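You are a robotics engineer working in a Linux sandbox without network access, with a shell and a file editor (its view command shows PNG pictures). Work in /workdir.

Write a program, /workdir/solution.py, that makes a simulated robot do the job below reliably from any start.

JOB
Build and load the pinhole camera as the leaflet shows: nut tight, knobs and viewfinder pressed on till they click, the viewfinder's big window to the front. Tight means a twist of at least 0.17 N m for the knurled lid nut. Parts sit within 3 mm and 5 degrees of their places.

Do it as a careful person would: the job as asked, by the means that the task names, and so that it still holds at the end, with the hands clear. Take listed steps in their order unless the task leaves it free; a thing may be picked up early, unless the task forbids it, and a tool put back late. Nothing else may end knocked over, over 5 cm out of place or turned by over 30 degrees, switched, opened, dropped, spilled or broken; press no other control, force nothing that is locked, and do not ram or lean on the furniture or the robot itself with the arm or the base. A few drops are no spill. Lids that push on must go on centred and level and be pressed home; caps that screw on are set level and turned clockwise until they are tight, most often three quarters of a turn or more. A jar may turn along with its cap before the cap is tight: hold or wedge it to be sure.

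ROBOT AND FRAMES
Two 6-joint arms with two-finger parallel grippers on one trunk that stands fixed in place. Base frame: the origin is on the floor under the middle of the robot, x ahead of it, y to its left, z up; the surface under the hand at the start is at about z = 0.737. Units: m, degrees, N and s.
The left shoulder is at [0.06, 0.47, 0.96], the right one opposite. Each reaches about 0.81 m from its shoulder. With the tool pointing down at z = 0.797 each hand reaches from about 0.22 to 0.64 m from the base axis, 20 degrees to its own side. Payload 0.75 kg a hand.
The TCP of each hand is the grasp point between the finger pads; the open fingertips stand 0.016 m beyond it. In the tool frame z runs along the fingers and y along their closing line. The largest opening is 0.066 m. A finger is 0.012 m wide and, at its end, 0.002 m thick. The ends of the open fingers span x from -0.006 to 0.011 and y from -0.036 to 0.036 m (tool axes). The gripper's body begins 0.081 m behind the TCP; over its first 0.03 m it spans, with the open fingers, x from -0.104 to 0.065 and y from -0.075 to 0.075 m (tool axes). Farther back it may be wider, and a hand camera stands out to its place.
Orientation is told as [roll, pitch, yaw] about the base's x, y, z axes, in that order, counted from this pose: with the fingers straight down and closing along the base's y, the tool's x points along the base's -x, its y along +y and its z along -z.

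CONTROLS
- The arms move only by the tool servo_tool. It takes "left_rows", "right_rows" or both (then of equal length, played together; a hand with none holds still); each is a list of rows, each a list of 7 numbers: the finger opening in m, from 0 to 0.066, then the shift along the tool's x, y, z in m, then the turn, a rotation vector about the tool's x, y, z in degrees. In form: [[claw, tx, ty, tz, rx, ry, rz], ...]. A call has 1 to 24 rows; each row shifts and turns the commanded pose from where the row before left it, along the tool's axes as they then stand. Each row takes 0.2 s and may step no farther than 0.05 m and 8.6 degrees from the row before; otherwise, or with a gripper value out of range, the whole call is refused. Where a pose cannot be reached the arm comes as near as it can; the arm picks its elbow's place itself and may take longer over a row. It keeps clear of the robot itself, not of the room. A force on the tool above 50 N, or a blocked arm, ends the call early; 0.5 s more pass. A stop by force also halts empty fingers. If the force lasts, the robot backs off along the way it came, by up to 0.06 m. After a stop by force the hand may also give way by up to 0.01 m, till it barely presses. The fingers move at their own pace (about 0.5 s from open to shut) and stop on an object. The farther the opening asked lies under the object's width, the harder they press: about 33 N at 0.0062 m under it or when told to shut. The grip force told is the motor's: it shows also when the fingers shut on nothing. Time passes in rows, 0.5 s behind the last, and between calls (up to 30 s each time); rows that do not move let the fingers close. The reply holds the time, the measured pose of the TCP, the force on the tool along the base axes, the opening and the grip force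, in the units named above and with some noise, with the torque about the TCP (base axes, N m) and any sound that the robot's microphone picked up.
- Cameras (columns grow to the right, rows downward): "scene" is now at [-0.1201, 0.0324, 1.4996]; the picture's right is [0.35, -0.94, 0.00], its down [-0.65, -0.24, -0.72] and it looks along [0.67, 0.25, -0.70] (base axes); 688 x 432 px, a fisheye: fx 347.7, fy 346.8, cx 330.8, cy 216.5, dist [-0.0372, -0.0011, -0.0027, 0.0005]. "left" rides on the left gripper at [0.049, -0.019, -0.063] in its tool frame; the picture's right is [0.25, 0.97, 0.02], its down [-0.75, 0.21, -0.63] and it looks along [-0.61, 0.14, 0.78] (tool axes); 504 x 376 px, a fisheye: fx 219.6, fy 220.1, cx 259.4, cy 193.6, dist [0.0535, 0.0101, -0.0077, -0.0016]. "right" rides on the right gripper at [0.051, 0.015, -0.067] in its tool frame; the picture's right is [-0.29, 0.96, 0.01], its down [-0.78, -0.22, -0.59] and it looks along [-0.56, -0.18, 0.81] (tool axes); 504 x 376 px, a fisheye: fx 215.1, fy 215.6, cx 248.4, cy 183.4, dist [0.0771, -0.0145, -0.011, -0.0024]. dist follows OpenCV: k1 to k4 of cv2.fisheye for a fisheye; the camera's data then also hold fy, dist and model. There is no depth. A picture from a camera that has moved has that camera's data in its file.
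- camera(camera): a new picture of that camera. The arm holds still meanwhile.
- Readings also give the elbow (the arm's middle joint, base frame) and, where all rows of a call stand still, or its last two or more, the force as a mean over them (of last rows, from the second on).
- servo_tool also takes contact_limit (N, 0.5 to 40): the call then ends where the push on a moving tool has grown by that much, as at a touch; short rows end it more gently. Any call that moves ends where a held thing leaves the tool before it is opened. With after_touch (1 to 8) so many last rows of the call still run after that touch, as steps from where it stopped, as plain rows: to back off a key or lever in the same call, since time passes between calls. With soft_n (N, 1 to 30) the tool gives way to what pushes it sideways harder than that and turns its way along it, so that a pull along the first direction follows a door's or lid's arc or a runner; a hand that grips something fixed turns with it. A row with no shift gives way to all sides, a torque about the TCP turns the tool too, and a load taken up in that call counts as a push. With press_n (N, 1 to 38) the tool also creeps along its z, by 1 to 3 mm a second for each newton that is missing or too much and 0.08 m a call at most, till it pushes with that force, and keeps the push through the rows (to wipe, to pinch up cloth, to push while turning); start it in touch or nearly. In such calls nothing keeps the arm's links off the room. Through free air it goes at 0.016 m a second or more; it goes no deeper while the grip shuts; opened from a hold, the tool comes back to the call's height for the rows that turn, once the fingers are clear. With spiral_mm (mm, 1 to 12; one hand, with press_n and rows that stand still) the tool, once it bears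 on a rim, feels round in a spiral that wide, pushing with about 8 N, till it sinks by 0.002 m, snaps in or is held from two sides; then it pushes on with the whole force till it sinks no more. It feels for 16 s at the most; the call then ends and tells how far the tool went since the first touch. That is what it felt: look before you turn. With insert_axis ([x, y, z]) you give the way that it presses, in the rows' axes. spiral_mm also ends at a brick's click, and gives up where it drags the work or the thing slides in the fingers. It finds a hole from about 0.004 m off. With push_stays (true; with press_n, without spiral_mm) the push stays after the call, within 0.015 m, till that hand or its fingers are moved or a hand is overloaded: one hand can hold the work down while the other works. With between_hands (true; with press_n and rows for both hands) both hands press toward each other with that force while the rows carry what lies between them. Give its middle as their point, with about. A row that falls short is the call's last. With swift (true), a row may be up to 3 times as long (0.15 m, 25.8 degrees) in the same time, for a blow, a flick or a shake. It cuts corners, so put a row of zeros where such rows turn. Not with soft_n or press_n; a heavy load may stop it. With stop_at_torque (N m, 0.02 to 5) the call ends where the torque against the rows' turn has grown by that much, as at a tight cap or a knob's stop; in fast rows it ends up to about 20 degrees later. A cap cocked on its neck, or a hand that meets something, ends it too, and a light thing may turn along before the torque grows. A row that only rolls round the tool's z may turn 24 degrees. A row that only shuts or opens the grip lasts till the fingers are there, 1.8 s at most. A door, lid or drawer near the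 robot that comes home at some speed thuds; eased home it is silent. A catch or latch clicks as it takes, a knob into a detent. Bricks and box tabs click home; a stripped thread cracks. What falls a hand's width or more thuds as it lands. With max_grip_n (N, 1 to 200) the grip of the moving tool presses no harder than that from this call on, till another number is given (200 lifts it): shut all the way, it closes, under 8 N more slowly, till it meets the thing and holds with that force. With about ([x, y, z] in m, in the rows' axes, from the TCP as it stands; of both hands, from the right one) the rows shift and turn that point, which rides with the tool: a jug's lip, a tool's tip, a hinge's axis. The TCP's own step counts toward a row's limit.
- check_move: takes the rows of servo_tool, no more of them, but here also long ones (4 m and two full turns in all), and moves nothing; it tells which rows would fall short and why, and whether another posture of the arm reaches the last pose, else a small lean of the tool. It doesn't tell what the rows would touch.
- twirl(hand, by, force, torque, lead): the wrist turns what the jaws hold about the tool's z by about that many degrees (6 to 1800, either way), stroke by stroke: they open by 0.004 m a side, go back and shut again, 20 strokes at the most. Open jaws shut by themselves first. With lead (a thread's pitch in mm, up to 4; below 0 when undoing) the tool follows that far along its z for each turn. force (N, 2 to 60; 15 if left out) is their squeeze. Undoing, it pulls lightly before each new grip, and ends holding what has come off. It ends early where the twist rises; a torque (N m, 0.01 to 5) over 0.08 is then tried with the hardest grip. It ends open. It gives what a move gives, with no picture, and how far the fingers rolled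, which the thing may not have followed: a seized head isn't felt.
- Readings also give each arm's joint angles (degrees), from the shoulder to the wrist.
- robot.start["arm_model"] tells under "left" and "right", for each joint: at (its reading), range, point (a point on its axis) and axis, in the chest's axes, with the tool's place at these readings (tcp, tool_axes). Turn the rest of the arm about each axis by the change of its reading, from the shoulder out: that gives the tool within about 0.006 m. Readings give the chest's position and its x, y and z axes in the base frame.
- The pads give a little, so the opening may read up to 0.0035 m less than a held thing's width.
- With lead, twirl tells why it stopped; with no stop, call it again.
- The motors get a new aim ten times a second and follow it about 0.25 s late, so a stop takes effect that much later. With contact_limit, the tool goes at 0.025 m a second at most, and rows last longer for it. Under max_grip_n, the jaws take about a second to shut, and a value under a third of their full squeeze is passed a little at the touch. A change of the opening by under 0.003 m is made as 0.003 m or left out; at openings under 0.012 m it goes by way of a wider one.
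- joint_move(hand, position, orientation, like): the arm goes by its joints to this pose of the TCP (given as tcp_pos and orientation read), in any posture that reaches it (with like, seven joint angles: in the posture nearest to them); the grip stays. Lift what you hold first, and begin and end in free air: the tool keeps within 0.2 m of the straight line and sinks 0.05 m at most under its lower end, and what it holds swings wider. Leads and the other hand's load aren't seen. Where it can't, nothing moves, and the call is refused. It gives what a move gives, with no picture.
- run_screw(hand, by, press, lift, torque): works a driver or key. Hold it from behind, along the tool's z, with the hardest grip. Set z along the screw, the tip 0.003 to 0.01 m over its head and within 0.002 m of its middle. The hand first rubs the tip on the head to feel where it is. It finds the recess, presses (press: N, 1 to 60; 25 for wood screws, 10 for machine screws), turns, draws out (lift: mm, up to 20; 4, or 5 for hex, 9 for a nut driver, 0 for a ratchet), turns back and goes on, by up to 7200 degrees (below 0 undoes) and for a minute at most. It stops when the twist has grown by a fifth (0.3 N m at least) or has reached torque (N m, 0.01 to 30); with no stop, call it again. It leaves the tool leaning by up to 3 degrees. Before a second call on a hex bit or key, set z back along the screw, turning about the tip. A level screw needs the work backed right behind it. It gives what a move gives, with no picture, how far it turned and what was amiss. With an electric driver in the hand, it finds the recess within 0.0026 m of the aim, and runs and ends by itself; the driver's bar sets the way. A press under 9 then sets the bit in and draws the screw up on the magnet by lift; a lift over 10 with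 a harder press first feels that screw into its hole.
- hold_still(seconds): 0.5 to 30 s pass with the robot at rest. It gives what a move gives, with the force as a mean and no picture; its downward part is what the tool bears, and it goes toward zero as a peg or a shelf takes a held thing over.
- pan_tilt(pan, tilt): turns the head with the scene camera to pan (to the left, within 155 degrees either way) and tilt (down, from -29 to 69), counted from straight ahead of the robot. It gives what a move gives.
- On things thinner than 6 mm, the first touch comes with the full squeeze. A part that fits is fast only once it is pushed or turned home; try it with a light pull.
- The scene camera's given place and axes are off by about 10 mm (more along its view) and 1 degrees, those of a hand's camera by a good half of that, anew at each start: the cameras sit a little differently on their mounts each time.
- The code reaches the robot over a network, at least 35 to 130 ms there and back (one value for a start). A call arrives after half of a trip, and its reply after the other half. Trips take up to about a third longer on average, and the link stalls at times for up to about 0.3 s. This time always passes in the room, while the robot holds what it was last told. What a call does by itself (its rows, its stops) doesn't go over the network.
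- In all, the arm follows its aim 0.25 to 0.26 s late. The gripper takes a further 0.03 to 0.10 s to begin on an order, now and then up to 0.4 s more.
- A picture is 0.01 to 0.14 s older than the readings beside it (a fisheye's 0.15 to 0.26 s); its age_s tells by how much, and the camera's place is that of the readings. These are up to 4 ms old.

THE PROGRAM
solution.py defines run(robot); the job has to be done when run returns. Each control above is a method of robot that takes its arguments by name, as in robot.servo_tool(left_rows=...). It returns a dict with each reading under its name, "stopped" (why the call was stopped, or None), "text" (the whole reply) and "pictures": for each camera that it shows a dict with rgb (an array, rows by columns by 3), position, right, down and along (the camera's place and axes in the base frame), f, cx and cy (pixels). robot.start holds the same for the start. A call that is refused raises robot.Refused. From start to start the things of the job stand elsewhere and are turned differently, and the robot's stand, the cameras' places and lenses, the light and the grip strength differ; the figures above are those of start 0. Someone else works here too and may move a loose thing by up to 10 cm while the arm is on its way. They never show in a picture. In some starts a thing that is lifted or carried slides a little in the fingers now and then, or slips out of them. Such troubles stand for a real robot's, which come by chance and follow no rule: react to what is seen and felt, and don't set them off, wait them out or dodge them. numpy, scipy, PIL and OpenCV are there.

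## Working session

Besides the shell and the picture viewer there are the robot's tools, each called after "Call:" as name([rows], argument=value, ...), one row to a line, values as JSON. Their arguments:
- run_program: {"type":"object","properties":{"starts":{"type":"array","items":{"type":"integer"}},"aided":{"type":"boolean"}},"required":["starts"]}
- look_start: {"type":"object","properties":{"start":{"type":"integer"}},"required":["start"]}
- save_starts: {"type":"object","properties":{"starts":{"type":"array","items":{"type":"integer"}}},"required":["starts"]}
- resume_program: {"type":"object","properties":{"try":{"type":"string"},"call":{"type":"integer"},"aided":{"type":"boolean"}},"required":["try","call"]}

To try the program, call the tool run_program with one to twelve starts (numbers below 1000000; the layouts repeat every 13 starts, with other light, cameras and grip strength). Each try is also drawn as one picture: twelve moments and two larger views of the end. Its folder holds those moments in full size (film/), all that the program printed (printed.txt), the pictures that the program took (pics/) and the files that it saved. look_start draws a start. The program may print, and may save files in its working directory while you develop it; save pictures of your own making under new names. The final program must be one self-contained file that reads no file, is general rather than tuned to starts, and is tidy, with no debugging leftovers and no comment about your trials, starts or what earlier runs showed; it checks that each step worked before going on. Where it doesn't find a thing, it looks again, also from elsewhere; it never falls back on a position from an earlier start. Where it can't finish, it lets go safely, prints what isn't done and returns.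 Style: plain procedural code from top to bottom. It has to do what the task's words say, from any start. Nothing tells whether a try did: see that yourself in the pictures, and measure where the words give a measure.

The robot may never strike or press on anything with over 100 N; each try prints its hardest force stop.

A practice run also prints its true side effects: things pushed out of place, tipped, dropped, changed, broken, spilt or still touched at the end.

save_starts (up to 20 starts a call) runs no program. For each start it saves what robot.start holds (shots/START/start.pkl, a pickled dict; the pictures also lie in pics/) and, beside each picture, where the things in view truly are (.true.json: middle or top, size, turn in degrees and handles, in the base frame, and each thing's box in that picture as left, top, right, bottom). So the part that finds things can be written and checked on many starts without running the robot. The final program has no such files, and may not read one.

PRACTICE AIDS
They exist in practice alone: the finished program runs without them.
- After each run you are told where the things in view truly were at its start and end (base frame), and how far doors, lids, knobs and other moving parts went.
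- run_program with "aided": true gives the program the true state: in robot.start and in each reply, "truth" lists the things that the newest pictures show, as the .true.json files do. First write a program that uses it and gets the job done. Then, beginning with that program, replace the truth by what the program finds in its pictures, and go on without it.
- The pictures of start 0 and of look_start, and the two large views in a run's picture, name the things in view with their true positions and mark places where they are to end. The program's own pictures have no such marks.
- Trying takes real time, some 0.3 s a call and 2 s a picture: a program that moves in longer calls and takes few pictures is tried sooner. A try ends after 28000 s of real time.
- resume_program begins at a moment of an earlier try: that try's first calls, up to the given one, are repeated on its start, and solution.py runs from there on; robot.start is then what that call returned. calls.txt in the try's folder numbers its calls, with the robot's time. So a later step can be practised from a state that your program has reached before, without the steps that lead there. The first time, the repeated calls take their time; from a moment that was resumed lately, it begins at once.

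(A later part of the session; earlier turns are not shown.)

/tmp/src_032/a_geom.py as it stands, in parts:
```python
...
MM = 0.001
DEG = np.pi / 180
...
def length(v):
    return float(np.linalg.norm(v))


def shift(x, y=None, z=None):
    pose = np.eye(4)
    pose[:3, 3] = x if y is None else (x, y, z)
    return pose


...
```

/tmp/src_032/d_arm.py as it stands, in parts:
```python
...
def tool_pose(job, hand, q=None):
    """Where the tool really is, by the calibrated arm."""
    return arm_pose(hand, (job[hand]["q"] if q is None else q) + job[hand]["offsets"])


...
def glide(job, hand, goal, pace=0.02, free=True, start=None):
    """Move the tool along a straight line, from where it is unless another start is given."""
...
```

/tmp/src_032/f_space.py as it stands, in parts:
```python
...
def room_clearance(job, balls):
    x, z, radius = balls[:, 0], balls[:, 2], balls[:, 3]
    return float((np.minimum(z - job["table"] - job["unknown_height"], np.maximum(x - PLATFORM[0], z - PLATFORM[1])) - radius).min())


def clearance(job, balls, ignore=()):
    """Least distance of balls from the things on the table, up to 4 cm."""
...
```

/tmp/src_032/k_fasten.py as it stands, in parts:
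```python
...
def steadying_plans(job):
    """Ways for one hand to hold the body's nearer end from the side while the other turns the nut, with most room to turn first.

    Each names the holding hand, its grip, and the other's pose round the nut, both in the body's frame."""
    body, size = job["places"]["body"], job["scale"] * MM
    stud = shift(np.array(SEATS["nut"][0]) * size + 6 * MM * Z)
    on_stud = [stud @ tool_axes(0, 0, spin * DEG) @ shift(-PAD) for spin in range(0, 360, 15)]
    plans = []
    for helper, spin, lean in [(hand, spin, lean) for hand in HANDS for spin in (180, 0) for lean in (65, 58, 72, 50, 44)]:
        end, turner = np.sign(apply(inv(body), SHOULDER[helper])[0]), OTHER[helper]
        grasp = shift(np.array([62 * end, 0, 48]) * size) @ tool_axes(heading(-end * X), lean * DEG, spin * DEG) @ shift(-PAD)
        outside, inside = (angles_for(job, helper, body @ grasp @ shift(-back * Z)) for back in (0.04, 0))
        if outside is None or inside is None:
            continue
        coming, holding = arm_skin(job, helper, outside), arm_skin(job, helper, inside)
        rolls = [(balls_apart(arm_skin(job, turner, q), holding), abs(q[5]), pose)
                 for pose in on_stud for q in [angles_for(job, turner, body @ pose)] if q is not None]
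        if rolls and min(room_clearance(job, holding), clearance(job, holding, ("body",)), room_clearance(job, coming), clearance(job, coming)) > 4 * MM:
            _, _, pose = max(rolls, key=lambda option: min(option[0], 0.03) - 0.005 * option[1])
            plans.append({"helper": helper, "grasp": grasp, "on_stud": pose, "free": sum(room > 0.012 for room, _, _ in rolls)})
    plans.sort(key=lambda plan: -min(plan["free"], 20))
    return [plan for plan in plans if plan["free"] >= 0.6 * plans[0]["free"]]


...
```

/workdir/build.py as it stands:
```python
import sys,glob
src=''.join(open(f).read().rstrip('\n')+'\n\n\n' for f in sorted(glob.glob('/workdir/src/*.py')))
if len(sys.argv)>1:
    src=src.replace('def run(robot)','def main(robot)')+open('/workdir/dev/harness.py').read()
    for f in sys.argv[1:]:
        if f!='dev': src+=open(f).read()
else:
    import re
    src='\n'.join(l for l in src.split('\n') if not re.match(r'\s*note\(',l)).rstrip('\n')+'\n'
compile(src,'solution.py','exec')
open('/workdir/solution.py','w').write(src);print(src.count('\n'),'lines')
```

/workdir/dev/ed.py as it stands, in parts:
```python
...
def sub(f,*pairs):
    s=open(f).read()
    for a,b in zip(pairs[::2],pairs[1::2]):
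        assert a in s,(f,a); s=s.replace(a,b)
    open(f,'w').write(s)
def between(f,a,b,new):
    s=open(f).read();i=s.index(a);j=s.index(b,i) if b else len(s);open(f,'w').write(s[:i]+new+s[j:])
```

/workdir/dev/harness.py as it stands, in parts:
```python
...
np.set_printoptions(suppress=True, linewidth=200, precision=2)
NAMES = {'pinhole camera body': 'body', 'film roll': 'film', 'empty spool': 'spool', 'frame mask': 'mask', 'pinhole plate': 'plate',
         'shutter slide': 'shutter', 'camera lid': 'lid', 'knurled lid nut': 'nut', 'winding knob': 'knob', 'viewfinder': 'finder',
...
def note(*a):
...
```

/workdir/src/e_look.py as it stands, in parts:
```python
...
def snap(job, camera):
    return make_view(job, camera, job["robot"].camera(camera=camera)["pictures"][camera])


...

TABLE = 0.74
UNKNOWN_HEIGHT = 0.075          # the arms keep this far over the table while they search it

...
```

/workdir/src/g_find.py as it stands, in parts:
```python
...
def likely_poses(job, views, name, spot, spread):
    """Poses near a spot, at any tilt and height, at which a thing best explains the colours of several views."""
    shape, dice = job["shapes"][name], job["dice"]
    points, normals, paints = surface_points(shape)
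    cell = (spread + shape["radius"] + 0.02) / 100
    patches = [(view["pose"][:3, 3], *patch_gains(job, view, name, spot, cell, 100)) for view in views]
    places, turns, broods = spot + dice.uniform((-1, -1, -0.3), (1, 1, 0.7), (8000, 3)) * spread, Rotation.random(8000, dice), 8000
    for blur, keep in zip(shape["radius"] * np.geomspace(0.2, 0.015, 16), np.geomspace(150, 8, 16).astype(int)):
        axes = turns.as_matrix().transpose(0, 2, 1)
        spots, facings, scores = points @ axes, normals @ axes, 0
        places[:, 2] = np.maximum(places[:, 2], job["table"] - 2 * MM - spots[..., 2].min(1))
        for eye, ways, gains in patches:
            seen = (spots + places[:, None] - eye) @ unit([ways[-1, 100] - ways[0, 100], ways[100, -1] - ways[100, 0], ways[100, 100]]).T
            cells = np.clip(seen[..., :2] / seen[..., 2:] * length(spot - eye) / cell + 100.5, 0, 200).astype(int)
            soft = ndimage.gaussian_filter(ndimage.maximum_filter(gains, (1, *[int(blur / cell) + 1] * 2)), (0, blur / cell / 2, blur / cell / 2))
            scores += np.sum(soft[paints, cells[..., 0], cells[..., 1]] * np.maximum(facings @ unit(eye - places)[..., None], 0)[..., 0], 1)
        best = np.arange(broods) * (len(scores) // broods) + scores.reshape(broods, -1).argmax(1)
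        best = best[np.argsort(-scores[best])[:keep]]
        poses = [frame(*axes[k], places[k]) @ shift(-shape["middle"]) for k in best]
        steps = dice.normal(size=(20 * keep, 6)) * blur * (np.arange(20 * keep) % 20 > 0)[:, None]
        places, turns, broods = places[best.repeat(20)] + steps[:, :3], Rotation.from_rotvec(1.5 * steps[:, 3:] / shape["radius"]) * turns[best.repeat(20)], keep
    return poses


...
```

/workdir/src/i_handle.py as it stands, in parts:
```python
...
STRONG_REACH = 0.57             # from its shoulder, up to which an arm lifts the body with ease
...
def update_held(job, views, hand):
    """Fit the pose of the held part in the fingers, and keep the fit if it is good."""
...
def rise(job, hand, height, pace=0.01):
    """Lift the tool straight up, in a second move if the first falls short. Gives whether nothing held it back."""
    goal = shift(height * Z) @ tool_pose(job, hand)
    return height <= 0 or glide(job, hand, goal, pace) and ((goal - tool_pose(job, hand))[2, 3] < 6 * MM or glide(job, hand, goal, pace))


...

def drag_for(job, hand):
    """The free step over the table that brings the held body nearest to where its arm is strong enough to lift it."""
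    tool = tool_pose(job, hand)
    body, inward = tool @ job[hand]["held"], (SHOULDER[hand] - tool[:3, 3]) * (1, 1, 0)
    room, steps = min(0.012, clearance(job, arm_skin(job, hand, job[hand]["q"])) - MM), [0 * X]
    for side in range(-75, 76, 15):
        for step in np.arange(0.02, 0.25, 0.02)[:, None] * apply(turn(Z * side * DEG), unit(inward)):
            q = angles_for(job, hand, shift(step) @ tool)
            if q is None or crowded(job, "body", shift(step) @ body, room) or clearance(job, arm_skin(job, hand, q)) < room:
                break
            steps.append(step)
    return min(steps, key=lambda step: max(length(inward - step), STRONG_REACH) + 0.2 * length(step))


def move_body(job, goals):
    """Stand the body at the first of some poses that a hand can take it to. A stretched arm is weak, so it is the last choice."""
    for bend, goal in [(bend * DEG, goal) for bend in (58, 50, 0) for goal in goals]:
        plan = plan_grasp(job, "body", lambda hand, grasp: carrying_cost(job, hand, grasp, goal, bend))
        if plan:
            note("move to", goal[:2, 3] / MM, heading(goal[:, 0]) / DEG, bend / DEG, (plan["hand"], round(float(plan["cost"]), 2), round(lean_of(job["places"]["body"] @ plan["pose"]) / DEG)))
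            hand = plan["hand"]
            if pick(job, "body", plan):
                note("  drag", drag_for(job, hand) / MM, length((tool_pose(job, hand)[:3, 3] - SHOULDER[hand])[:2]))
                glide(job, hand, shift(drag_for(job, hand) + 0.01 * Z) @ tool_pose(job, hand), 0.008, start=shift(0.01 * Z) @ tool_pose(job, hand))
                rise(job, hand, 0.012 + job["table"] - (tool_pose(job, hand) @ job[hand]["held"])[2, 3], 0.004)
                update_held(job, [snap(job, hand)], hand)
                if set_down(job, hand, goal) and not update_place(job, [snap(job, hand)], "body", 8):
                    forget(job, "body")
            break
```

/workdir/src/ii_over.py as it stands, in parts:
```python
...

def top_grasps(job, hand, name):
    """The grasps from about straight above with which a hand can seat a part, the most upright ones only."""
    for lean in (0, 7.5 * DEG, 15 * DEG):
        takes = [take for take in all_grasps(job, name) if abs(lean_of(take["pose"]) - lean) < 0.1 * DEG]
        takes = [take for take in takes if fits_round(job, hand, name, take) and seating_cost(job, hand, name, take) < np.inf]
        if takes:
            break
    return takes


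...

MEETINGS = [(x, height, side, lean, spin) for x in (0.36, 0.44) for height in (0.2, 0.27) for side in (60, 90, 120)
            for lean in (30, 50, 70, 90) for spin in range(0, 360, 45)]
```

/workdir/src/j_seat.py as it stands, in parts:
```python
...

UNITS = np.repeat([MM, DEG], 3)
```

```bash
cd /workdir && python3 - <<'E'
exec(open('dev/ed.py').read())
sub('src/j_seat.py','''

UNITS = np.repeat([MM, DEG], 3)
''','')
sub('dev/harness.py','''NAMES = {''','''UNITS = np.repeat([MM, DEG], 3)
NAMES = {''')
sub('src/e_look.py','''TABLE = 0.74
UNKNOWN''','''# ---------------------------------------------------------------- what the program knows

TABLE = 0.74                    # about the table's height; the calibration finds it
UNKNOWN''')
s=open('src/ii_over.py').read()
i=s.index('MEETINGS = [')
m=s[i:].rstrip('\n')+'\n'
s=s[:i].rstrip('\n')+'\n'
s=s.replace('''
def top_grasps''','\n'+m.replace('for spin in range(0, 360, 45)]','for spin in range(0, 360, 45)]           # poses of the taking hand')+'\n\ndef top_grasps',1)
open('src/ii_over.py','w').write(s)
sub('src/i_handle.py',
'''def drag_for(job, hand):
    """The free step over the table that brings the held body nearest to where its arm is strong enough to lift it."""
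''','''def drag_body(job, hand):
    """Slide the held body by a free way to where its arm is strong enough, or as near to that as can be, and lift it there."""
''',
'''    return min(steps, key=lambda step: max(length(inward - step), STRONG_REACH) + 0.2 * length(step))
''','''    best = min(steps, key=lambda step: max(length(inward - step), STRONG_REACH) + 0.2 * length(step))
    note("  drag", best / MM, length(inward))
    glide(job, hand, shift(best + 0.01 * Z) @ tool, 0.008, start=shift(0.01 * Z) @ tool)
    rise(job, hand, 0.012 + (tool - tool_pose(job, hand))[2, 3], 0.004)
''')
between('src/i_handle.py','''                note("  drag", drag_for''','''                update_held(job, [snap(job, hand)], hand)''','''                drag_body(job, hand)
''')
sub('src/g_find.py','''        places, turns, broods = places[best.repeat(20)] + steps[:, :3], Rotation.from_rotvec(1.5 * steps[:, 3:] / shape["radius"]) * turns[best.repeat(20)], keep
''','''        places, broods = places[best.repeat(20)] + steps[:, :3], keep
        turns = Rotation.from_rotvec(1.5 * steps[:, 3:] / shape["radius"]) * turns[best.repeat(20)]
''')
sub('src/k_fasten.py','''        if rolls and min(room_clearance(job, holding), clearance(job, holding, ("body",)), room_clearance(job, coming), clearance(job, coming)) > 4 * MM:
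''','''        least = min(room_clearance(job, np.vstack([coming, holding])), clearance(job, coming), clearance(job, holding, ("body",)))
        if rolls and least > 4 * MM:
''')
E
python3 build.py && python3 dev/lint.py 1; head -12 src/ii_over.py; cat dev/inject.py
```

```text
2638 lines
unused {'run'} | long lines 0 | lines 2638
# ---------------------------------------------------------------- passing a part from hand to hand, to turn it over

MEETINGS = [(x, height, side, lean, spin) for x in (0.36, 0.44) for height in (0.2, 0.27) for side in (60, 90, 120)
            for lean in (30, 50, 70, 90) for spin in range(0, 360, 45)]           # poses of the taking hand


def top_grasps(job, hand, name):
    """The grasps from about straight above with which a hand can seat a part, the most upright ones only."""
    for lean in (0, 7.5 * DEG, 15 * DEG):
        takes = [take for take in all_grasps(job, name) if abs(lean_of(take["pose"]) - lean) < 0.1 * DEG]
        takes = [take for take in takes if fits_round(job, hand, name, take) and seating_cost(job, hand, name, take) < np.inf]
        if takes:

INJECT = [n for n in RESTS if n != 'body' or RNG.random() < .6]
```

```bash
cd /workdir && python3 build.py dev/inject.py
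```

```text
2795 lines
```

Call:
run_program(starts=[91,92,93,94,95,96,97,98], aided=true)

```text
start 91: the program ran to its end; ended at 3634 s after 1618 calls; force stops 0; side effects: none; picture: runs/034_start91/film.png
truly, at the start (base frame, m): pinhole camera body middle [0.385, 0.053, 0.786], turned 62.0 degrees; film roll middle [0.633, 0.232, 0.77], turned 52.0 degrees; empty spool middle [0.454, 0.02, 0.77], turned 8.0 degrees; frame mask middle [0.57, 0.324, 0.775], turned 119.0 degrees; pinhole plate middle [0.53, 0.303, 0.775], turned -61.0 degrees; shutter slide middle [0.485, 0.278, 0.778], turned -63.0 degrees; camera lid middle [0.697, -0.274, 0.745], turned -51.0 degrees; knurled lid nut middle [0.667, -0.105, 0.743], turned 87.0 degrees; winding knob middle [0.644, -0.129, 0.752], turned -52.0 degrees; winding knob middle [0.521, -0.343, 0.752], turned -71.0 degrees; viewfinder middle [0.562, 0.194, 0.748], turned -72.0 degrees; knob holder middle [0.569, -0.25, 0.747], turned 91.0 degrees
truly, at the end (base frame, m): pinhole camera body middle [0.322, 0.007, 0.786], turned -72.0 degrees; shutter slide middle [0.293, -0.003, 0.795], turned -72.0 degrees; camera lid middle [0.326, 0.009, 0.821], turned -71.0 degrees; winding knob middle [0.313, 0.067, 0.822], turned 116.0 degrees; winding knob middle [0.352, -0.046, 0.822], turned -58.0 degrees; viewfinder middle [0.316, 0.038, 0.834], turned -73.0 degrees
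The camera is built and loaded.

start 92: the program ran to its end; ended at 5948 s after 2918 calls; force stops 4, the hardest at 52 N; side effects: none; picture: runs/034_start92/film.png
truly, at the start (base frame, m): pinhole camera body middle [0.374, 0.069, 0.785], turned -111.0 degrees; film roll middle [0.61, 0.034, 0.771], turned -104.0 degrees; empty spool middle [0.424, -0.004, 0.771], turned 93.0 degrees; frame mask middle [0.631, 0.28, 0.776], turned 83.0 degrees; pinhole plate middle [0.586, 0.286, 0.776], turned -97.0 degrees; shutter slide middle [0.541, 0.292, 0.778], turned -98.0 degrees; camera lid middle [0.652, -0.403, 0.747], turned -11.0 degrees; winding knob middle [0.577, -0.236, 0.758], turned 46.0 degrees; winding knob middle [0.569, -0.279, 0.758], turned 76.0 degrees; viewfinder middle [0.578, 0.204, 0.75], turned -105.0 degrees; knob holder middle [0.573, -0.258, 0.749], turned -100.0 degrees; slide holder middle [0.588, 0.286, 0.748], turned -97.0 degrees
truly, at the end (base frame, m): 
The camera is built and loaded.

start 93: the program ran to its end; ended at 5155 s after 2063 calls; force stops 0; side effects: none; picture: runs/034_start93/film.png
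truly, at the start (base frame, m): pinhole camera body middle [0.434, -0.195, 0.797], turned -56.0 degrees; film roll middle [0.557, 0.422, 0.782], turned -116.0 degrees; empty spool middle [0.488, 0.138, 0.782], turned 10.0 degrees; frame mask middle [0.472, 0.257, 0.787], turned 89.0 degrees; pinhole plate middle [0.424, 0.257, 0.787], turned -91.0 degrees; shutter slide middle [0.376, 0.258, 0.789], turned -91.0 degrees; camera lid middle [0.661, -0.184, 0.756], turned -74.0 degrees; knurled lid nut middle [0.581, -0.075, 0.755], turned -113.0 degrees; winding knob middle [0.4, -0.041, 0.764], turned 164.0 degrees; winding knob middle [0.563, -0.215, 0.768], turned -94.0 degrees; viewfinder middle [0.554, 0.18, 0.76], turned 40.0 degrees; slide holder middle [0.426, 0.257, 0.757], turned -91.0 degrees; knob holder middle [0.557, -0.192, 0.758], turned -75.0 degrees
truly, at the end (base frame, m): 
The camera is built and loaded.

start 94: the program ran to its end; ended at 3186 s after 1462 calls; force stops 0; side effects: none; picture: runs/034_start94/film.png
truly, at the start (base frame, m): pinhole camera body middle [0.583, 0.104, 0.795], turned 177.0 degrees; film roll middle [0.395, -0.006, 0.78], turned 176.0 degrees; empty spool middle [0.568, -0.056, 0.78], turned 156.0 degrees; frame mask middle [0.445, 0.289, 0.785], turned 93.0 degrees; pinhole plate middle [0.4, 0.286, 0.785], turned -87.0 degrees; shutter slide middle [0.354, 0.283, 0.787], turned -87.0 degrees; camera lid middle [0.381, -0.195, 0.756], turned -69.0 degrees; knurled lid nut middle [0.544, -0.017, 0.755], turned 89.0 degrees; winding knob middle [0.545, -0.224, 0.763], turned -129.0 degrees; winding knob middle [0.642, -0.202, 0.767], turned 179.0 degrees; viewfinder middle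 [0.523, 0.192, 0.76], turned -165.0 degrees; slide holder middle [0.401, 0.286, 0.757], turned -87.0 degrees
truly, at the end (base frame, m): pinhole camera body middle [0.324, 0.001, 0.795], turned -74.0 degrees; shutter slide middle [0.296, -0.007, 0.804], turned -74.0 degrees; camera lid middle [0.327, 0.002, 0.829], turned -74.0 degrees; knurled lid nut middle [0.325, 0.002, 0.839], turned -136.0 degrees; winding knob middle [0.318, 0.058, 0.83], turned -172.0 degrees; winding knob middle [0.349, -0.051, 0.83], turned 112.0 degrees; viewfinder middle [0.319, 0.03, 0.841], turned -73.0 degrees; slide holder middle [0.4, 0.287, 0.757], turned -87.0 degrees
The camera is built and loaded.

start 95: the program ran to its end; ended at 522 s after 247 calls; force stops 0; side effects: none; picture: runs/034_start95/film.png
truly, at the start (base frame, m): pinhole camera body middle [0.552, 0.106, 0.792], turned -47.0 degrees; film roll middle [0.471, -0.213, 0.776], turned -53.0 degrees; empty spool middle [0.405, -0.029, 0.776], turned -118.0 degrees; frame mask middle [0.605, 0.432, 0.782], turned 113.0 degrees; pinhole plate middle [0.563, 0.414, 0.782], turned -67.0 degrees; shutter slide middle [0.523, 0.398, 0.784], turned 113.0 degrees; camera lid middle [0.329, 0.08, 0.751], turned -117.0 degrees; knurled lid nut middle [0.579, -0.029, 0.75], turned -20.0 degrees; winding knob middle [0.495, -0.149, 0.758], turned -142.0 degrees; winding knob middle [0.444, -0.16, 0.763], turned -132.0 degrees; viewfinder middle [0.459, 0.237, 0.755], turned 22.0 degrees; knob holder middle [0.442, -0.137, 0.753], turned -85.0 degrees
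truly, at the end (base frame, m): pinhole camera body middle [0.358, 0.075, 0.778], turned -71.0 degrees; film roll middle [0.471, -0.213, 0.776], turned -53.0 degrees; empty spool middle [0.405, -0.029, 0.776], turned -118.0 degrees; frame mask middle [0.605, 0.432, 0.782], turned 113.0 degrees; pinhole plate middle [0.563, 0.414, 0.782], turned -67.0 degrees; shutter slide middle [0.523, 0.398, 0.784], turned 113.0 degrees; camera lid middle [0.348, 0.218, 0.751], turned -86.0 degrees; knurled lid nut middle [0.579, -0.029, 0.75], turned -20.0 degrees; winding knob middle [0.495, -0.149, 0.758], turned -142.0 degrees; winding knob middle [0.444, -0.16, 0.763], turned -132.0 degrees; viewfinder middle [0.459, 0.237, 0.755], turned 22.0 degrees; knob holder middle [0.442, -0.137, 0.753], turned -85.0 degrees; camera leaflet middle [0.77, 0.062, 0.885], turned -72.0 degrees; slide holder middle [0.562, 0.414, 0.752], turned -67.0 degrees

start 96: the program ran to its end; ended at 2927 s after 1323 calls; force stops 0; side effects: none; picture: runs/034_start96/film.png
truly, at the start (base frame, m): pinhole camera body middle [0.56, 0.028, 0.785], turned -1.0 degrees; film roll middle [0.657, 0.125, 0.771], turned 71.0 degrees; empty spool middle [0.416, 0.113, 0.771], turned -15.0 degrees; frame mask middle [0.571, 0.314, 0.776], turned -120.0 degrees; pinhole plate middle [0.536, 0.335, 0.776], turned -120.0 degrees; shutter slide middle [0.5, 0.356, 0.778], turned 60.0 degrees; camera lid middle [0.6, -0.241, 0.748], turned -105.0 degrees; knurled lid nut middle [0.548, -0.058, 0.747], turned 126.0 degrees; winding knob middle [0.468, -0.189, 0.758], turned 21.0 degrees; winding knob middle [0.485, -0.228, 0.758], turned -78.0 degrees; viewfinder middle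 [0.542, 0.123, 0.751], turned 15.0 degrees; knob holder middle [0.477, -0.208, 0.75], turned -67.0 degrees
truly, at the end (base frame, m): pinhole camera body middle [0.323, -0.008, 0.785], turned -82.0 degrees; film roll middle [0.618, 0.082, 0.752], turned 140.0 degrees; shutter slide middle [0.296, -0.011, 0.793], turned -82.0 degrees; camera lid middle [0.327, -0.008, 0.817], turned -82.0 degrees; knurled lid nut middle [0.325, -0.008, 0.827], turned 125.0 degrees; winding knob middle [0.34, -0.061, 0.818], turned 37.0 degrees; winding knob middle [0.326, 0.046, 0.818], turned 85.0 degrees; viewfinder middle [0.323, 0.02, 0.829], turned -83.0 degrees
The camera is built and loaded.

start 97: the program ran to its end; ended at 3064 s after 1357 calls; force stops 0; side effects: none; picture: runs/034_start97/film.png
truly, at the start (base frame, m): pinhole camera body middle [0.499, 0.166, 0.788], turned 109.0 degrees; film roll middle [0.732, 0.355, 0.773], turned -72.0 degrees; empty spool middle [0.722, -0.263, 0.773], turned -102.0 degrees; frame mask middle [0.5, 0.384, 0.778], turned 120.0 degrees; pinhole plate middle [0.461, 0.361, 0.778], turned -60.0 degrees; shutter slide middle [0.417, 0.336, 0.78], turned -60.0 degrees; camera lid middle [0.632, 0.118, 0.748], turned 114.0 degrees; knurled lid nut middle [0.463, -0.053, 0.747], turned 46.0 degrees; winding knob middle [0.538, -0.191, 0.759], turned 62.0 degrees; winding knob middle [0.561, -0.232, 0.759], turned 1.0 degrees; viewfinder middle [0.624, 0.285, 0.752], turned 36.0 degrees; slide holder middle [0.46, 0.361, 0.749], turned -60.0 degrees; knob holder middle [0.549, -0.212, 0.75], turned -61.0 degrees
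truly, at the end (base frame, m): pinhole camera body middle [0.329, 0.002, 0.788], turned -75.0 degrees; shutter slide middle [0.363, 0.184, 0.744], turned -84.0 degrees; camera lid middle [0.333, 0.003, 0.823], turned -75.0 degrees; knurled lid nut middle [0.33, 0.002, 0.834], turned -35.0 degrees; winding knob middle [0.354, -0.052, 0.825], turned 163.0 degrees; winding knob middle [0.324, 0.062, 0.825], turned 38.0 degrees; viewfinder middle [0.325, 0.033, 0.836], turned -74.0 degrees; slide holder middle [0.459, 0.361, 0.749], turned -60.0 degrees
The camera is built and loaded.

start 98: the program ran to its end; ended at 628 s after 247 calls; force stops 0; side effects: none; picture: runs/034_start98/film.png
truly, at the start (base frame, m): pinhole camera body middle [0.572, 0.003, 0.791], turned -166.0 degrees; film roll middle [0.487, -0.278, 0.775], turned 73.0 degrees; empty spool middle [0.665, 0.129, 0.775], turned -80.0 degrees; frame mask middle [0.546, 0.324, 0.781], turned 91.0 degrees; pinhole plate middle [0.498, 0.323, 0.781], turned -89.0 degrees; shutter slide middle [0.449, 0.322, 0.783], turned -89.0 degrees; camera lid middle [0.384, -0.082, 0.75], turned -163.0 degrees; knurled lid nut middle [0.56, -0.112, 0.749], turned -178.0 degrees; winding knob middle [0.55, -0.193, 0.762], turned 73.0 degrees; winding knob middle [0.561, -0.239, 0.762], turned 167.0 degrees; viewfinder middle [0.483, 0.234, 0.754], turned 164.0 degrees; slide holder middle [0.499, 0.323, 0.751], turned -89.0 degrees; knob holder middle [0.556, -0.216, 0.752], turned -76.0 degrees
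truly, at the end (base frame, m): pinhole camera body middle [0.512, 0.041, 0.776], turned -165.0 degrees; film roll middle [0.487, -0.278, 0.775], turned 73.0 degrees; empty spool middle [0.665, 0.129, 0.775], turned -80.0 degrees; frame mask middle [0.546, 0.324, 0.781], turned 91.0 degrees; pinhole plate middle [0.498, 0.323, 0.781], turned -89.0 degrees; shutter slide middle [0.449, 0.322, 0.783], turned -89.0 degrees; camera lid middle [0.385, -0.198, 0.75], turned -132.0 degrees; knurled lid nut middle [0.56, -0.112, 0.749], turned -178.0 degrees; winding knob middle [0.55, -0.193, 0.762], turned 73.0 degrees; winding knob middle [0.561, -0.239, 0.762], turned 167.0 degrees; viewfinder middle [0.483, 0.234, 0.754], turned 164.0 degrees; slide holder middle [0.499, 0.323, 0.751], turned -89.0 degrees; knob holder middle [0.556, -0.216, 0.752], turned -76.0 degrees; camera leaflet middle [0.866, 0.074, 0.881], turned -96.0 degrees
```

```bash
cd /workdir; ./s 034 | sed 's/WRONG shutter [0-9]* mm -*17[0-9] deg//g; s/WRONG finder [0-9]* mm -*17[0-9] deg//g; s/\[ *\]//g'
```

```text
91: survey@91 move:to@91 fs drop@162 162{'heard': 'thud'} STRAINED:left@163 LOST:mask@163 survey@198 f STRAINED:left@201 forget:mask@202 survey@250 fs meeting:0.904@275 se MASK@330 fs drop@346 346{'heard': 'thud'} STRAINED:left@347 LOST:plate@347 survey@383 f rake:plate@383 forget:plate@397 survey@428 fs meeting:0.909@449 fs meeting:0.907@489 se PLATE@544!![-1, 1, 0] y0 t180 fs drop@569 survey@598 f rake:shutter@604 forget:shutter@619 survey@646 fs meeting:0.818@675 se SHUTTER@742 fs drop@758 survey@783 fse FILM@847 fs drop@860 860{'heard': 'thud'} STRAINED:left@861 LOST:spool@861 survey@883 fse SPOOL@951 f move:lid@951 drop@967 967{'heard': 'thud'} STRAINED:right@968 LOST:lid@968 survey@996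 fsfse LID@1071 f move:nut@1071 drop@1084 survey@1121[WRONG knob 22 mm 0 deg ] f forget:nut@1121 survey@1152[WRONG knob 22 mm 0 deg ] f forget:nut@1152 survey@1187[WRONG knob 22 mm 0 deg ] f forget:nut@1187 survey@1218[WRONG knob 22 mm 0 deg ] f forget:nut@1218 survey@1244[WRONG knob 22 mm 0 deg ] SKIPPED:nut@1244 f forget:knob@1249 survey@1275 fs drop@1294 survey@1322 fs meeting:0.718@1342 se KNOB@1388 fs drop@1403 survey@1441 fs meeting:0.608@1461 se KNOB@1512 fs drop@1535 1535{'heard': 'thud'} STRAINED:left@1536 LOST:finder@1536 survey@1561 fse FINDER@1617 END@1618 | The camera is built and loaded
92: survey@110 move:to@110 fs drop@184 survey@214 fs meeting:0.933@233 se MASK@295 fs drop@310 survey@349 fs meeting:0.926@368 se PLATE@424!![0, 0, 0] y-180 t180 fs drop@442 survey@470 fse SHUTTER@540 fs drop@558 survey@586 fse FILM@646 fs drop@661 661{'heard': 'thud'} STRAINED:right@662 LOST:spool@662 survey@684 fse SPOOL@748 fs drop@764 survey@793[ WRONG lid 5 mm 179 deg] fs meeting:0.842@811 seeee forget:body@979 survey@1001 seeee forget:body@1123 survey@1149 se LID@1222!![1, -1, -1] y179 t177 fs drop@1243 survey@1266 fseeee forget:body@1377 survey@1402 se NUT@1502 fs drop@1517 survey@1549 f forget:knob@1553 survey@1585 f forget:knob@1589 survey@1622 fs forget:body@1679 survey@1702[WRONG second knob 358 mm 0 deg  WRONG body 13 mm -178 deg] move:to@1702 s forget:body@1769 survey@1791[WRONG second knob 356 mm 0 deg ] SKIPPED:knob@1791 f forget:second@1803 survey@1828[ WRONG knob 203 mm 0 deg] fs drop@1842 survey@1870[ WRONG knob 204 mm 0 deg] fs meeting:0.865@1888 seefseefsef forget:second@2272 survey@2294[ WRONG knob 405 mm 0 deg WRONG second knob 92 mm 0 deg] fs SKIPPED:second@2305 fs drop@2328 survey@2356[ WRONG knob 463 mm 0 deg ] fse 2442FORCE 2454FORCE fsee 2563FORCE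 2581FORCE fsefsefsef SKIPPED:finder@2917 END@2918 | The camera is built and loaded
93: survey@90 move:second@90 move:to@113 drop@133 survey@157[ WRONG body 123 mm -11 deg] move:to@157 fs drop@221 221{'heard': 'thud'} STRAINED:left@222 LOST:mask@222 survey@261[ WRONG body 221 mm -19 deg WRONG mask 201 mm 4 deg] fs meeting:0.903@282 se MASK@342 fs drop@357 357{'heard': 'thud'} STRAINED:left@358 LOST:plate@358 survey@390[ WRONG body 220 mm -19 deg WRONG plate 210 mm -82 deg] ffff rake:plate@436 forget:plate@449 survey@475[ WRONG body 220 mm -19 deg WRONG plate 221 mm -72 deg] f forget:plate@475 survey@501[ WRONG body 220 mm -19 deg WRONG plate 221 mm -72 deg] f forget:plate@501 survey@528[ WRONG body 220 mm -19 deg WRONG plate 221 mm -72 deg] f forget:plate@528 survey@552[ WRONG body 220 mm -19 deg WRONG plate 221 mm -72 deg] SKIPPED:plate@552 fs drop@574 574{'heard': 'thud'} STRAINED:left@575 LOST:shutter@575 survey@602[WRONG body 220 mm -19 deg WRONG plate 221 mm -72 deg WRONG shutter 157 mm 95 deg] f rake:shutter@611 forget:shutter@621 survey@659[WRONG body 220 mm -19 deg WRONG plate 221 mm -72 deg WRONG shutter 150 mm 96 deg] fs meeting:0.843@692 se SHUTTER@752 fs drop@767 survey@791[WRONG body 221 mm -18 deg WRONG plate 221 mm -72 deg WRONG film 37 mm 0 deg] fse FILM@853 fs drop@866 866{'heard': 'thud'} STRAINED:left@867 LOST:spool@867 survey@891[WRONG body 222 mm -18 deg WRONG plate 221 mm -72 deg WRONG spool 118 mm 0 deg] fse SPOOL@957 f move:lid@957 drop@972 972{'heard': 'thud'} STRAINED:right@973 LOST:lid@973 survey@995[WRONG body 221 mm -17 deg WRONG plate 221 mm -72 deg] f move:lid@995 forget:lid@999 survey@1021[WRONG body 221 mm -17 deg WRONG plate 221 mm -72 deg WRONG lid 86 mm 5 deg] f move:lid@1021 fse LID@1102 f move:nut@1102 drop@1117 survey@1141[WRONG body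 220 mm -18 deg WRONG plate 221 mm -72 deg WRONG nut 118 mm 0 deg] fse NUT@1187 fs drop@1200 survey@1268[knob] survey@1336[knob] survey@1403[knob] survey@1467[knob] survey@1530[knob] SKIPPED:knob@1530 fs drop@1547 survey@1631[second knob] [WRONG knob 73 mm 0 deg] survey@1697[second knob] [WRONG knob 73 mm 0 deg] survey@1767[second knob] [WRONG knob 73 mm 0 deg] survey@1841[second knob] [WRONG knob 73 mm 0 deg] survey@1905[second knob] [WRONG knob 73 mm 0 deg] SKIPPED:second@1905 fs drop@1922 1922{'heard': 'thud'} STRAINED:left@1923 LOST:finder@1923 survey@1999[second knob] [WRONG knob 73 mm 0 deg WRONG finder 112 mm -8 deg] fs meeting:0.854@2020 se FINDER@2062 END@2063 | The camera is built and loaded
94: survey@82 move:film@82 move:to@107 fs drop@179 survey@210 fs meeting:0.834@230 se MASK@285!![0, 1, 0] y0 t180 fs drop@305 survey@347 ff forget:plate@365 survey@396 f move:plate@396 fs meeting:0.849@434 se PLATE@480 fs drop@500 survey@529 f STRAINED:left@541 f STRAINED:left@553 STRAINED:left@554 f STRAINED:left@567 s 571LEFT STRAINED:left@572 LOST:shutter@572 survey@605 fse SHUTTER@674 fs drop@688 688{'heard': 'thud'} STRAINED:right@689 LOST:film@689 survey@713 fs meeting:0.883@731 se FILM@794 fs drop@810 survey@835 fs meeting:0.888@856 se SPOOL@922 fs drop@939 939{'heard': 'thud'} STRAINED:right@940 LOST:lid@940 survey@963 fse LID@1005 f move:nut@1005 drop@1023 survey@1047 f move:nut@1047 fse NUT@1106 fs drop@1119 survey@1146 fs meeting:0.654@1173 se KNOB@1216 fs drop@1241 survey@1272 fse KNOB@1328 fs drop@1347 1347{'heard': 'thud'} STRAINED:left@1348 LOST:finder@1348 survey@1372[WRONG finder 3 mm -53 deg] fsfs meeting:0.817@1409 se FINDER@1461 END@1462 | The camera is built and loaded
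95: survey@78 move:lid@78 move:to@96 drop@117 117{'heard': 'thud'} STRAINED:left@118 LOST:body@118 survey@140[ WRONG lid 53 mm 0 deg WRONG body 27 mm 179 deg] move:to@140 move:to@151 move:to@162 move:to@173 move:to@184 move:to@197 move:to@208 move:to@222 move:to@233 END@247 | 
96: survey@78 move:to@78 drop@90 fs drop@154 survey@186 fs meeting:0.872@208 fs meeting:0.849@253 se MASK@315 fs drop@332 survey@355 fse PLATE@423 fs drop@448 448{'heard': 'thud'} STRAINED:left@449 LOST:shutter@449 survey@479 fs meeting:0.868@512 se SHUTTER@573 fs drop@593 survey@616 f forget:film@616 survey@642 f forget:film@642 survey@663 f forget:film@663 survey@688 f forget:film@688 survey@708 SKIPPED:film@708 fs drop@720 survey@747 fse SPOOL@815 fs drop@838 838{'heard': 'thud'} STRAINED:right@839 LOST:lid@839 survey@862 fse LID@910 fs drop@921 survey@947 fse NUT@1002 fs drop@1015 survey@1049 fs meeting:0.807@1069 se KNOB@1117 fs drop@1134 survey@1160 fse KNOB@1217 fs drop@1237 1237{'heard': 'thud'} STRAINED:left@1238 LOST:finder@1238 survey@1264 fse FINDER@1321 END@1323 | The camera is built and loaded
97: survey@75 move:to@75 fs drop@143 143{'heard': 'thud'} STRAINED:left@144 LOST:mask@144 survey@170 fs meeting:0.876@189 se MASK@249!![0, -1, 0] y0 t180 fs drop@263 263{'heard': 'thud'} STRAINED:left@264 LOST:plate@264 survey@301 fs meeting:0.861@323 fs meeting:0.935@371 se PLATE@431 fs drop@448 448{'heard': 'thud'} STRAINED:left@449 LOST:shutter@449 survey@475 fs meeting:@502 fs meeting:@532 fs meeting:@561 fs meeting:@588 fs meeting:@614 f SKIPPED:shutter@620 fs drop@640 survey@663 fse FILM@725 fs drop@739 survey@760 fse SPOOL@818 f move:lid@818 drop@833 survey@857 f forget:lid@861 survey@881 fse LID@928 fs drop@946 946{'heard': 'thud'} STRAINED:right@947 LOST:nut@947 survey@966 f move:nut@966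 fse NUT@1022 fs drop@1045 survey@1070 f move:knob@1070 fs meeting:0.777@1105 se KNOB@1146 fs drop@1160 1160{'heard': 'thud'} STRAINED:right@1161 LOST:second@1161 survey@1183[ WRONG second knob 159 mm 0 deg] fs meeting:0.595@1205 se KNOB@1259 fs drop@1277 survey@1301 fse FINDER@1356 END@1357 | The camera is built and loaded
98: survey@106[plate]  move:lid@106 move:to@127 drop@147 survey@170[ WRONG body 23 mm -179 deg] move:to@170 forget:body@176 survey@195[ WRONG body 23 mm 179 deg] move:to@195 forget:body@201 survey@220[ WRONG body 22 mm 179 deg] move:to@220 forget:body@226 survey@247[ WRONG body 22 mm -179 deg] END@247 | 
```

```bash
cd /workdir && ./n 034_91 1084 1155 | cut -c1-200 | head -24; echo; ./n 034_96 593 645 | cut -c1-200; echo; ./n 034_97 448 535 | cut -c1-200; echo; ./n 034_92 764 830 | cut -c1-200; cat dev/lies.py
```

```text
1084 INJECTED nut 7
1085 STRAINED right [0.4 4 2.3]
1085 LOST nut
1115 spot [651 -166 745] 39 2 None
1121 spot [675 -103 745] 33.8 2 ('nut', 0.71, 205, -0.0)
1121 survey [] ['WRONG knob 22 mm 0 deg' 'WRONG finder 0 mm -179 deg']
1121 lies [('nut', [0.7 -0.1 0.7], 90)]
1121 fetch nut None
1121 forget nut None
1146 spot [654 -166 745] 42.7 2 None
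1152 spot [675 -103 745] 34.6 2 ('nut', 0.71, 211, 0.0)
1152 survey [] ['WRONG knob 22 mm 0 deg' 'WRONG finder 0 mm -179 deg']
1152 lies [('nut', [0.7 -0.1 0.7], 90)]
1152 fetch nut None
1152 forget nut None

593 INJECTED film 5
594 STRAINED left [-0.5 4.3 0.8]
594 LOST film
616 spot [621 80 749.7] 55.3 1 ('film', 0.79, 802, -0.0)
616 survey [] []
616 lies [('film', [0.6 0.1 0.8], 90)]
616 fetch film None
616 forget film None
642 spot [621 80 749.7] 58.6 1 ('film', 0.8, 776, 0.0)
642 survey [] []
642 lies [('film', [0.6 0.1 0.8], 90)]
642 fetch film None
642 forget film None

448 INJECTED shutter 6
448 REPLY servo_tool {'heard': 'thud'}
449 STRAINED left [-0.1 -1.6 2.7]
449 LOST shutter
470 place slide holder 0.769 289 [-0.7 -0.3 -0.3] [1 -1 -0.3]
470 holder moved [-0.3 0.4 -0.6 1.1 -1 -0.1]
470 nests slide holder ['shutter'] [0 0 0]
475 spot [429 185 750.5] 59.3 2 ('shutter', 0.97, 333, 0.1)
475 survey [] ['WRONG slide holder 12 mm 1 deg' 'WRONG film 15 mm 0 deg']
475 lies [('shutter', [0.4 0.2 0.7], 84)]
477 way round shutter [1 0 0.2 0.9]
479 way round shutter [2 0 0.3 1.9]
481 way round shutter [3 0 0.5 2.9]
483 way round shutter [4 0 0.5 3.9]
483 fetch shutter ('left', 0.61, 2)
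487 place shutter 0.94 406 [0.2 -0.7 0.3] [-0.6 0.4 -0.1]
491 down 0.724 [0.8 -0.6]
493 closed shutter 26.2 27.2 [-0.5 -0.5 -0.6]
494 seat shutter left False 0
502 no path right
502 meeting [] [] [42 30.9 70.7 49.4 71.3 89.3] [56.2 15.8 76.9 1.6 57.5 8.8]
508 fetch shutter ('left', 0.59, 1)
513 place shutter 0.946 409 [0.3 -0.2 -2.2] [-0.4 0 -0.2]
520 down -0.766 [-0.3 0.1]
522 closed shutter 26.2 27.2 [1 1.2 -0.7]
523 seat shutter left False 0
532 no path right
532 meeting [] [] [41.7 30.9 71.3 48.9 71.5 89.4] [55.9 16.3 77.2 2.9 56.2 8]

764 INJECTED lid 6
765 STRAINED right [-0.2 4 1.6]
765 LOST lid
793 spot [639 -328 746.9] 114 2 ('lid', 0.93, 6743, -1.0)
793 survey [] ['WRONG finder 1 mm -179 deg' 'WRONG lid 5 mm 179 deg']
793 lies [('lid', [0.6 -0.3 0.8], 7)]
793 fetch lid ('right', 0.52, 8)
797 place lid 0.903 564 [0 -0.5 0.2] [0.1 0.1 -0.1]
801 down 0.0268 [-0.6 -0.6]
803 closed lid 55.1 56 [0.2 -0.5 0.1]
804 seat lid right False 0
811 meeting 0.842 [0.4 1.3 -2.1 0.2 -0.3 0.6] [26.9 53.7 66.1 120.5 93.4 92.5] [35.7 23.7 76.5 51.6 56.1 -24.4]
814 reach [0.4 0.4 0 0.1 -0.3 0.2]
815 reach [-0.4 -0.7 0.8 0 -0.1 -0.2]
817 closed lid 55.4 56 [0 -0.7 0.4]
819 seat lid left True 0
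import sys,glob,re
for d in sorted(glob.glob('/workdir/runs/%s_start*'%sys.argv[1]),key=lambda d:int(d.split('start')[-1])):
    seen=set();out=[]
    for l in open(d+'/notes.txt'):
        if ' lies ' in l:
            for m in re.finditer(r"\('([a-z ]+)', \[(.*?)\], (\S+?)\)",l):
                k=(m[1],m[2])
                if k not in seen: seen.add(k);out.append('%s@%s(%s t%s)'%(m[1],l.split()[0],' '.join(str(round(float(x)*1000)) for x in m[2].split(',')),m[3].split('.')[0]))
    print(d.split('start')[-1],' '.join(out))
```

```bash
cd /workdir && ./n 034_93 357 476 | cut -c1-170 | head -40; echo; ./n 034_93 1187 1270 | cut -c1-170; ./n 034_93 1531 1550 | cut -c1-170; echo; ./n 034_95 96 165 | cut -c1-170; echo;  ./n 034_98 127 200 | cut -c1-170
```

```text
357 INJECTED plate 6
357 REPLY servo_tool {'heard': 'thud'}
358 STRAINED left [-0.2 -1.6 2.6]
358 LOST plate
381 place slide holder 0.671 330 [-0.7 -0.1 0] [0.6 -0.7 -0.4]
381 holder moved [-1 0.1 0 0.7 -0.6 -0.1]
381 nests slide holder ['plate'] [0 0]
385 spot [423.7 255 768.5] 132 2 None
390 spot [408 50 753.8] 76.8 2 ('plate', 0.94, 501, -0.0)
390 survey [] ['WRONG shutter 6 mm 179 deg' 'WRONG body 220 mm -19 deg' 'WRONG plate 210 mm -82 deg']
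390 lies [('plate', [0.4 0.3 0.8], 2)]
390 fetch plate ('left', 6.42, 16)
394 place plate 0.884 483 [-0.1 0.2 0.5] [0.7 2.1 0.1]
399 down -0.206 [0.1 0.5]
402 closed plate 0 31.8 [2.5 -0.4 1.6]
405 fetch plate ('left', 6.04, 10)
410 place plate 0.937 469 [6.6 -3.7 -0.7] [-0.8 1.1 -2.8]
414 down 0.0156 [1.2 -0.1]
417 closed plate 0 31.8 [0.3 -0.9 1.5]
420 fetch plate ('left', 5.56, 16)
425 place plate 0.843 487 [-14.8 -0.3 0.8] [0.4 1.5 -3.5]
430 down 0.0545 [-0.6 0.4]
433 closed plate 0 31.8 [-0.8 1 0.2]
436 fetch plate None
436 rake plate left 15 [-13.5 89 -14]
444 down -0.0237 [-0.4 -1.1]
449 forget plate None
470 place slide holder 0.732 233 [-2.8 0.8 1.7] [0.2 -0.9 0.5]
470 holder moved [-1.7 0.5 1.9 0 -0.6 0.9]
470 nests slide holder ['plate'] [0 0]
475 spot [393 41 753.8] 67.3 2 ('plate', 0.8, 357, -0.0)
475 survey [] ['WRONG shutter 4 mm -179 deg' 'WRONG body 220 mm -19 deg' 'WRONG plate 221 mm -72 deg']
475 lies [('plate', [0.4 0.3 0.8], 2)]
475 fetch plate None
475 forget plate None

1187 place body 0.802 514 [0.5 -0.5 0] [-0.4 0.7 -0.1]
1187 FITTED nut 
1187 fetch knob ('right', 0.08, 2)
1191 place knob 0.81 310 [0.2 -0.9 0.8] [1.2 0.3 0.5]
1196 down 0.111 [0 -0.5]
1198 closed knob 21.8 23.3 [0.3 -0.7 0.1]
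1199 seat knob right False 0
1200 INJECTED knob 6
1201 STRAINED right [0.4 -0.8 1.1]
1201 LOST knob
1224 place knob holder 0.928 287 [0.2 0 -0.2] [0.2 -0.4 0]
1224 holder moved [-0.9 -0.1 -0.6 0.2 -0.4 0.1]
1224 nests knob holder ['knob'] [0]
1228 spot [332.9 -0.1 834.4] 159 2 None
1232 spot [550 -198.3 771] 89.1 2 None
1237 spot [411 32 753.8] 37.9 2 None
1243 spot [585 -193 753.8] 31.2 2 None
1248 spot [332.9 -0.1 834.4] 159 2 None
1253 spot [429 -25 753.8] 17.2 2 None
1259 spot [810 164 753.8] 48.4 2 None
1263 spot [507 236 753.8] 17 2 None
1268 spot [570 188 753.8] 13.4 2 None
1268 survey ['knob'] []
1268 lies [('knob', [0.3 -0.2 0.8], 180), ('second knob', [0.6 -0.2 0.8], 0)]
1536 place knob holder 0.914 430 [0 0 0] [0.5 0.2 0.1]
1536 holder moved [-0.2 0.1 0.3 0.6 0.3 0.1]
1536 place second knob 0.944 184 [0.3 0.9 -1.9] [0.5 0 0.5]
1542 down -0.157 [-0.9 0.3]
1544 closed second knob 21.8 23.3 [2 1 2.5]
1546 came along 0.903 226 0.651 26.1
1546 seat second knob right True 0
1547 INJECTED second knob 6
1548 STRAINED right [-0.2 4.2 0.8]
1548 LOST second knob

96 bring body [] [-232.4 -114.5 0 0 0 -28.1]
96 move to [330 0] -75 58 ('left', 0.6, 22)
100 place body 0.871 1191 [0.2 0.3 -0.2] [-0.1 0 0]
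103 down 1.06 [0.5 -0.9]
105 closed body 5.2 6.38 [-1 0.2 0.5]
105 drag [-32.6 23.2 0] 0.613
108 held body 0.791 306 [-0.5 0.2 0] [0 -0.5 0]
117 INJECTED body 7
117 REPLY servo_tool {'heard': 'thud'}
118 STRAINED left [-0.3 -2 -1.9]
118 LOST body
140 spot [408 50 751.6] 125 1 ('body', 0.91, 9677, -0.0)
140 survey [] ['WRONG film 12 mm 0 deg' 'WRONG lid 53 mm 0 deg' 'WRONG body 27 mm 179 deg']
140 lies [('body', [0.4 0.1 0.8], 90)]
140 bring body [] [-14.4 -71.9 -39.3 120.8 35.7 125.8]
140 move to [330 0] 105 58 ('left', 0.89, 15)
142 place body 0.657 166 [0.2 -0.6 0.1] [0.4 0.4 0.1]
146 down 0.328 [0.5 0.3]
148 closed body 0 6.38 [-0.8 0.4 -0.4]
151 bring body [] [-14.6 -71.3 -39.4 120.8 35.3 125.3]
151 move to [330 0] 105 58 ('left', 0.9, 15)
153 place body 0.682 164 [-0.6 0 -0.2] [-0.1 0 0.3]
157 down 0.828 [0.1 -0.4]
159 closed body 0 6.38 [-0.2 -2.5 -2.5]
162 bring body [] [-14.1 -71.3 -39.2 120.6 35.6 125.2]
162 move to [330 0] 105 58 ('left', 0.9, 15)
164 place body 0.687 167 [-0.2 0 0.1] [0 0.1 0]

127 bring body [] [-249.4 2.3 0 0 0 90.6]
127 move to [330 0] -75 58 ('right', 1.7, 45)
131 place body 0.83 1088 [-0.2 0.3 -0.5] [0.4 0 -0.1]
137 down 1.03 [-0.1 0.6]
139 closed body 5.5 6.39 [1.6 -0.3 0.1]
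139 drag [-32.6 -50.4 0] 0.695
143 held body 0.83 318 [-1.2 0 1.2] [-1.2 -1.5 -1.6]
147 INJECTED body 5
148 STRAINED right [-0.2 4.4 3]
148 LOST body
167 place slide holder 0.849 200 [0.8 0.3 0.3] [-0.3 1.6 -0.5]
167 holder moved [1.1 0.1 -0.2 -0.2 1.4 -0.2]
167 nests slide holder ['plate'] [55.3]
170 spot [546 41 751.9] 145 1 ('body', 0.96, 14077, -0.0)
170 survey [] ['WRONG shutter 13 mm 179 deg' 'WRONG body 23 mm -179 deg']
170 lies [('body', [0.5 0 0.8], 90)]
170 bring body [] [-180 -67.6 -38.2 -85.7 48.1 -70.3]
170 move to [330 0] 105 58 ('right', 1.74, 37)
176 place body 0.367 940 [-0.7 -0.7 0.9] [0.2 0.3 0.2]
176 forget body None
195 spot [534 38 751.9] 148 1 ('body', 0.9, 14211, 0.0)
195 survey [] ['WRONG shutter 13 mm 179 deg' 'WRONG body 23 mm 179 deg']
195 lies [('body', [0.5 0 0.8], 90)]
195 bring body [] [-180.6 -67.9 -37.7 -85.3 48.5 -69.8]
195 move to [330 0] 105 58 ('right', 1.74, 37)
```

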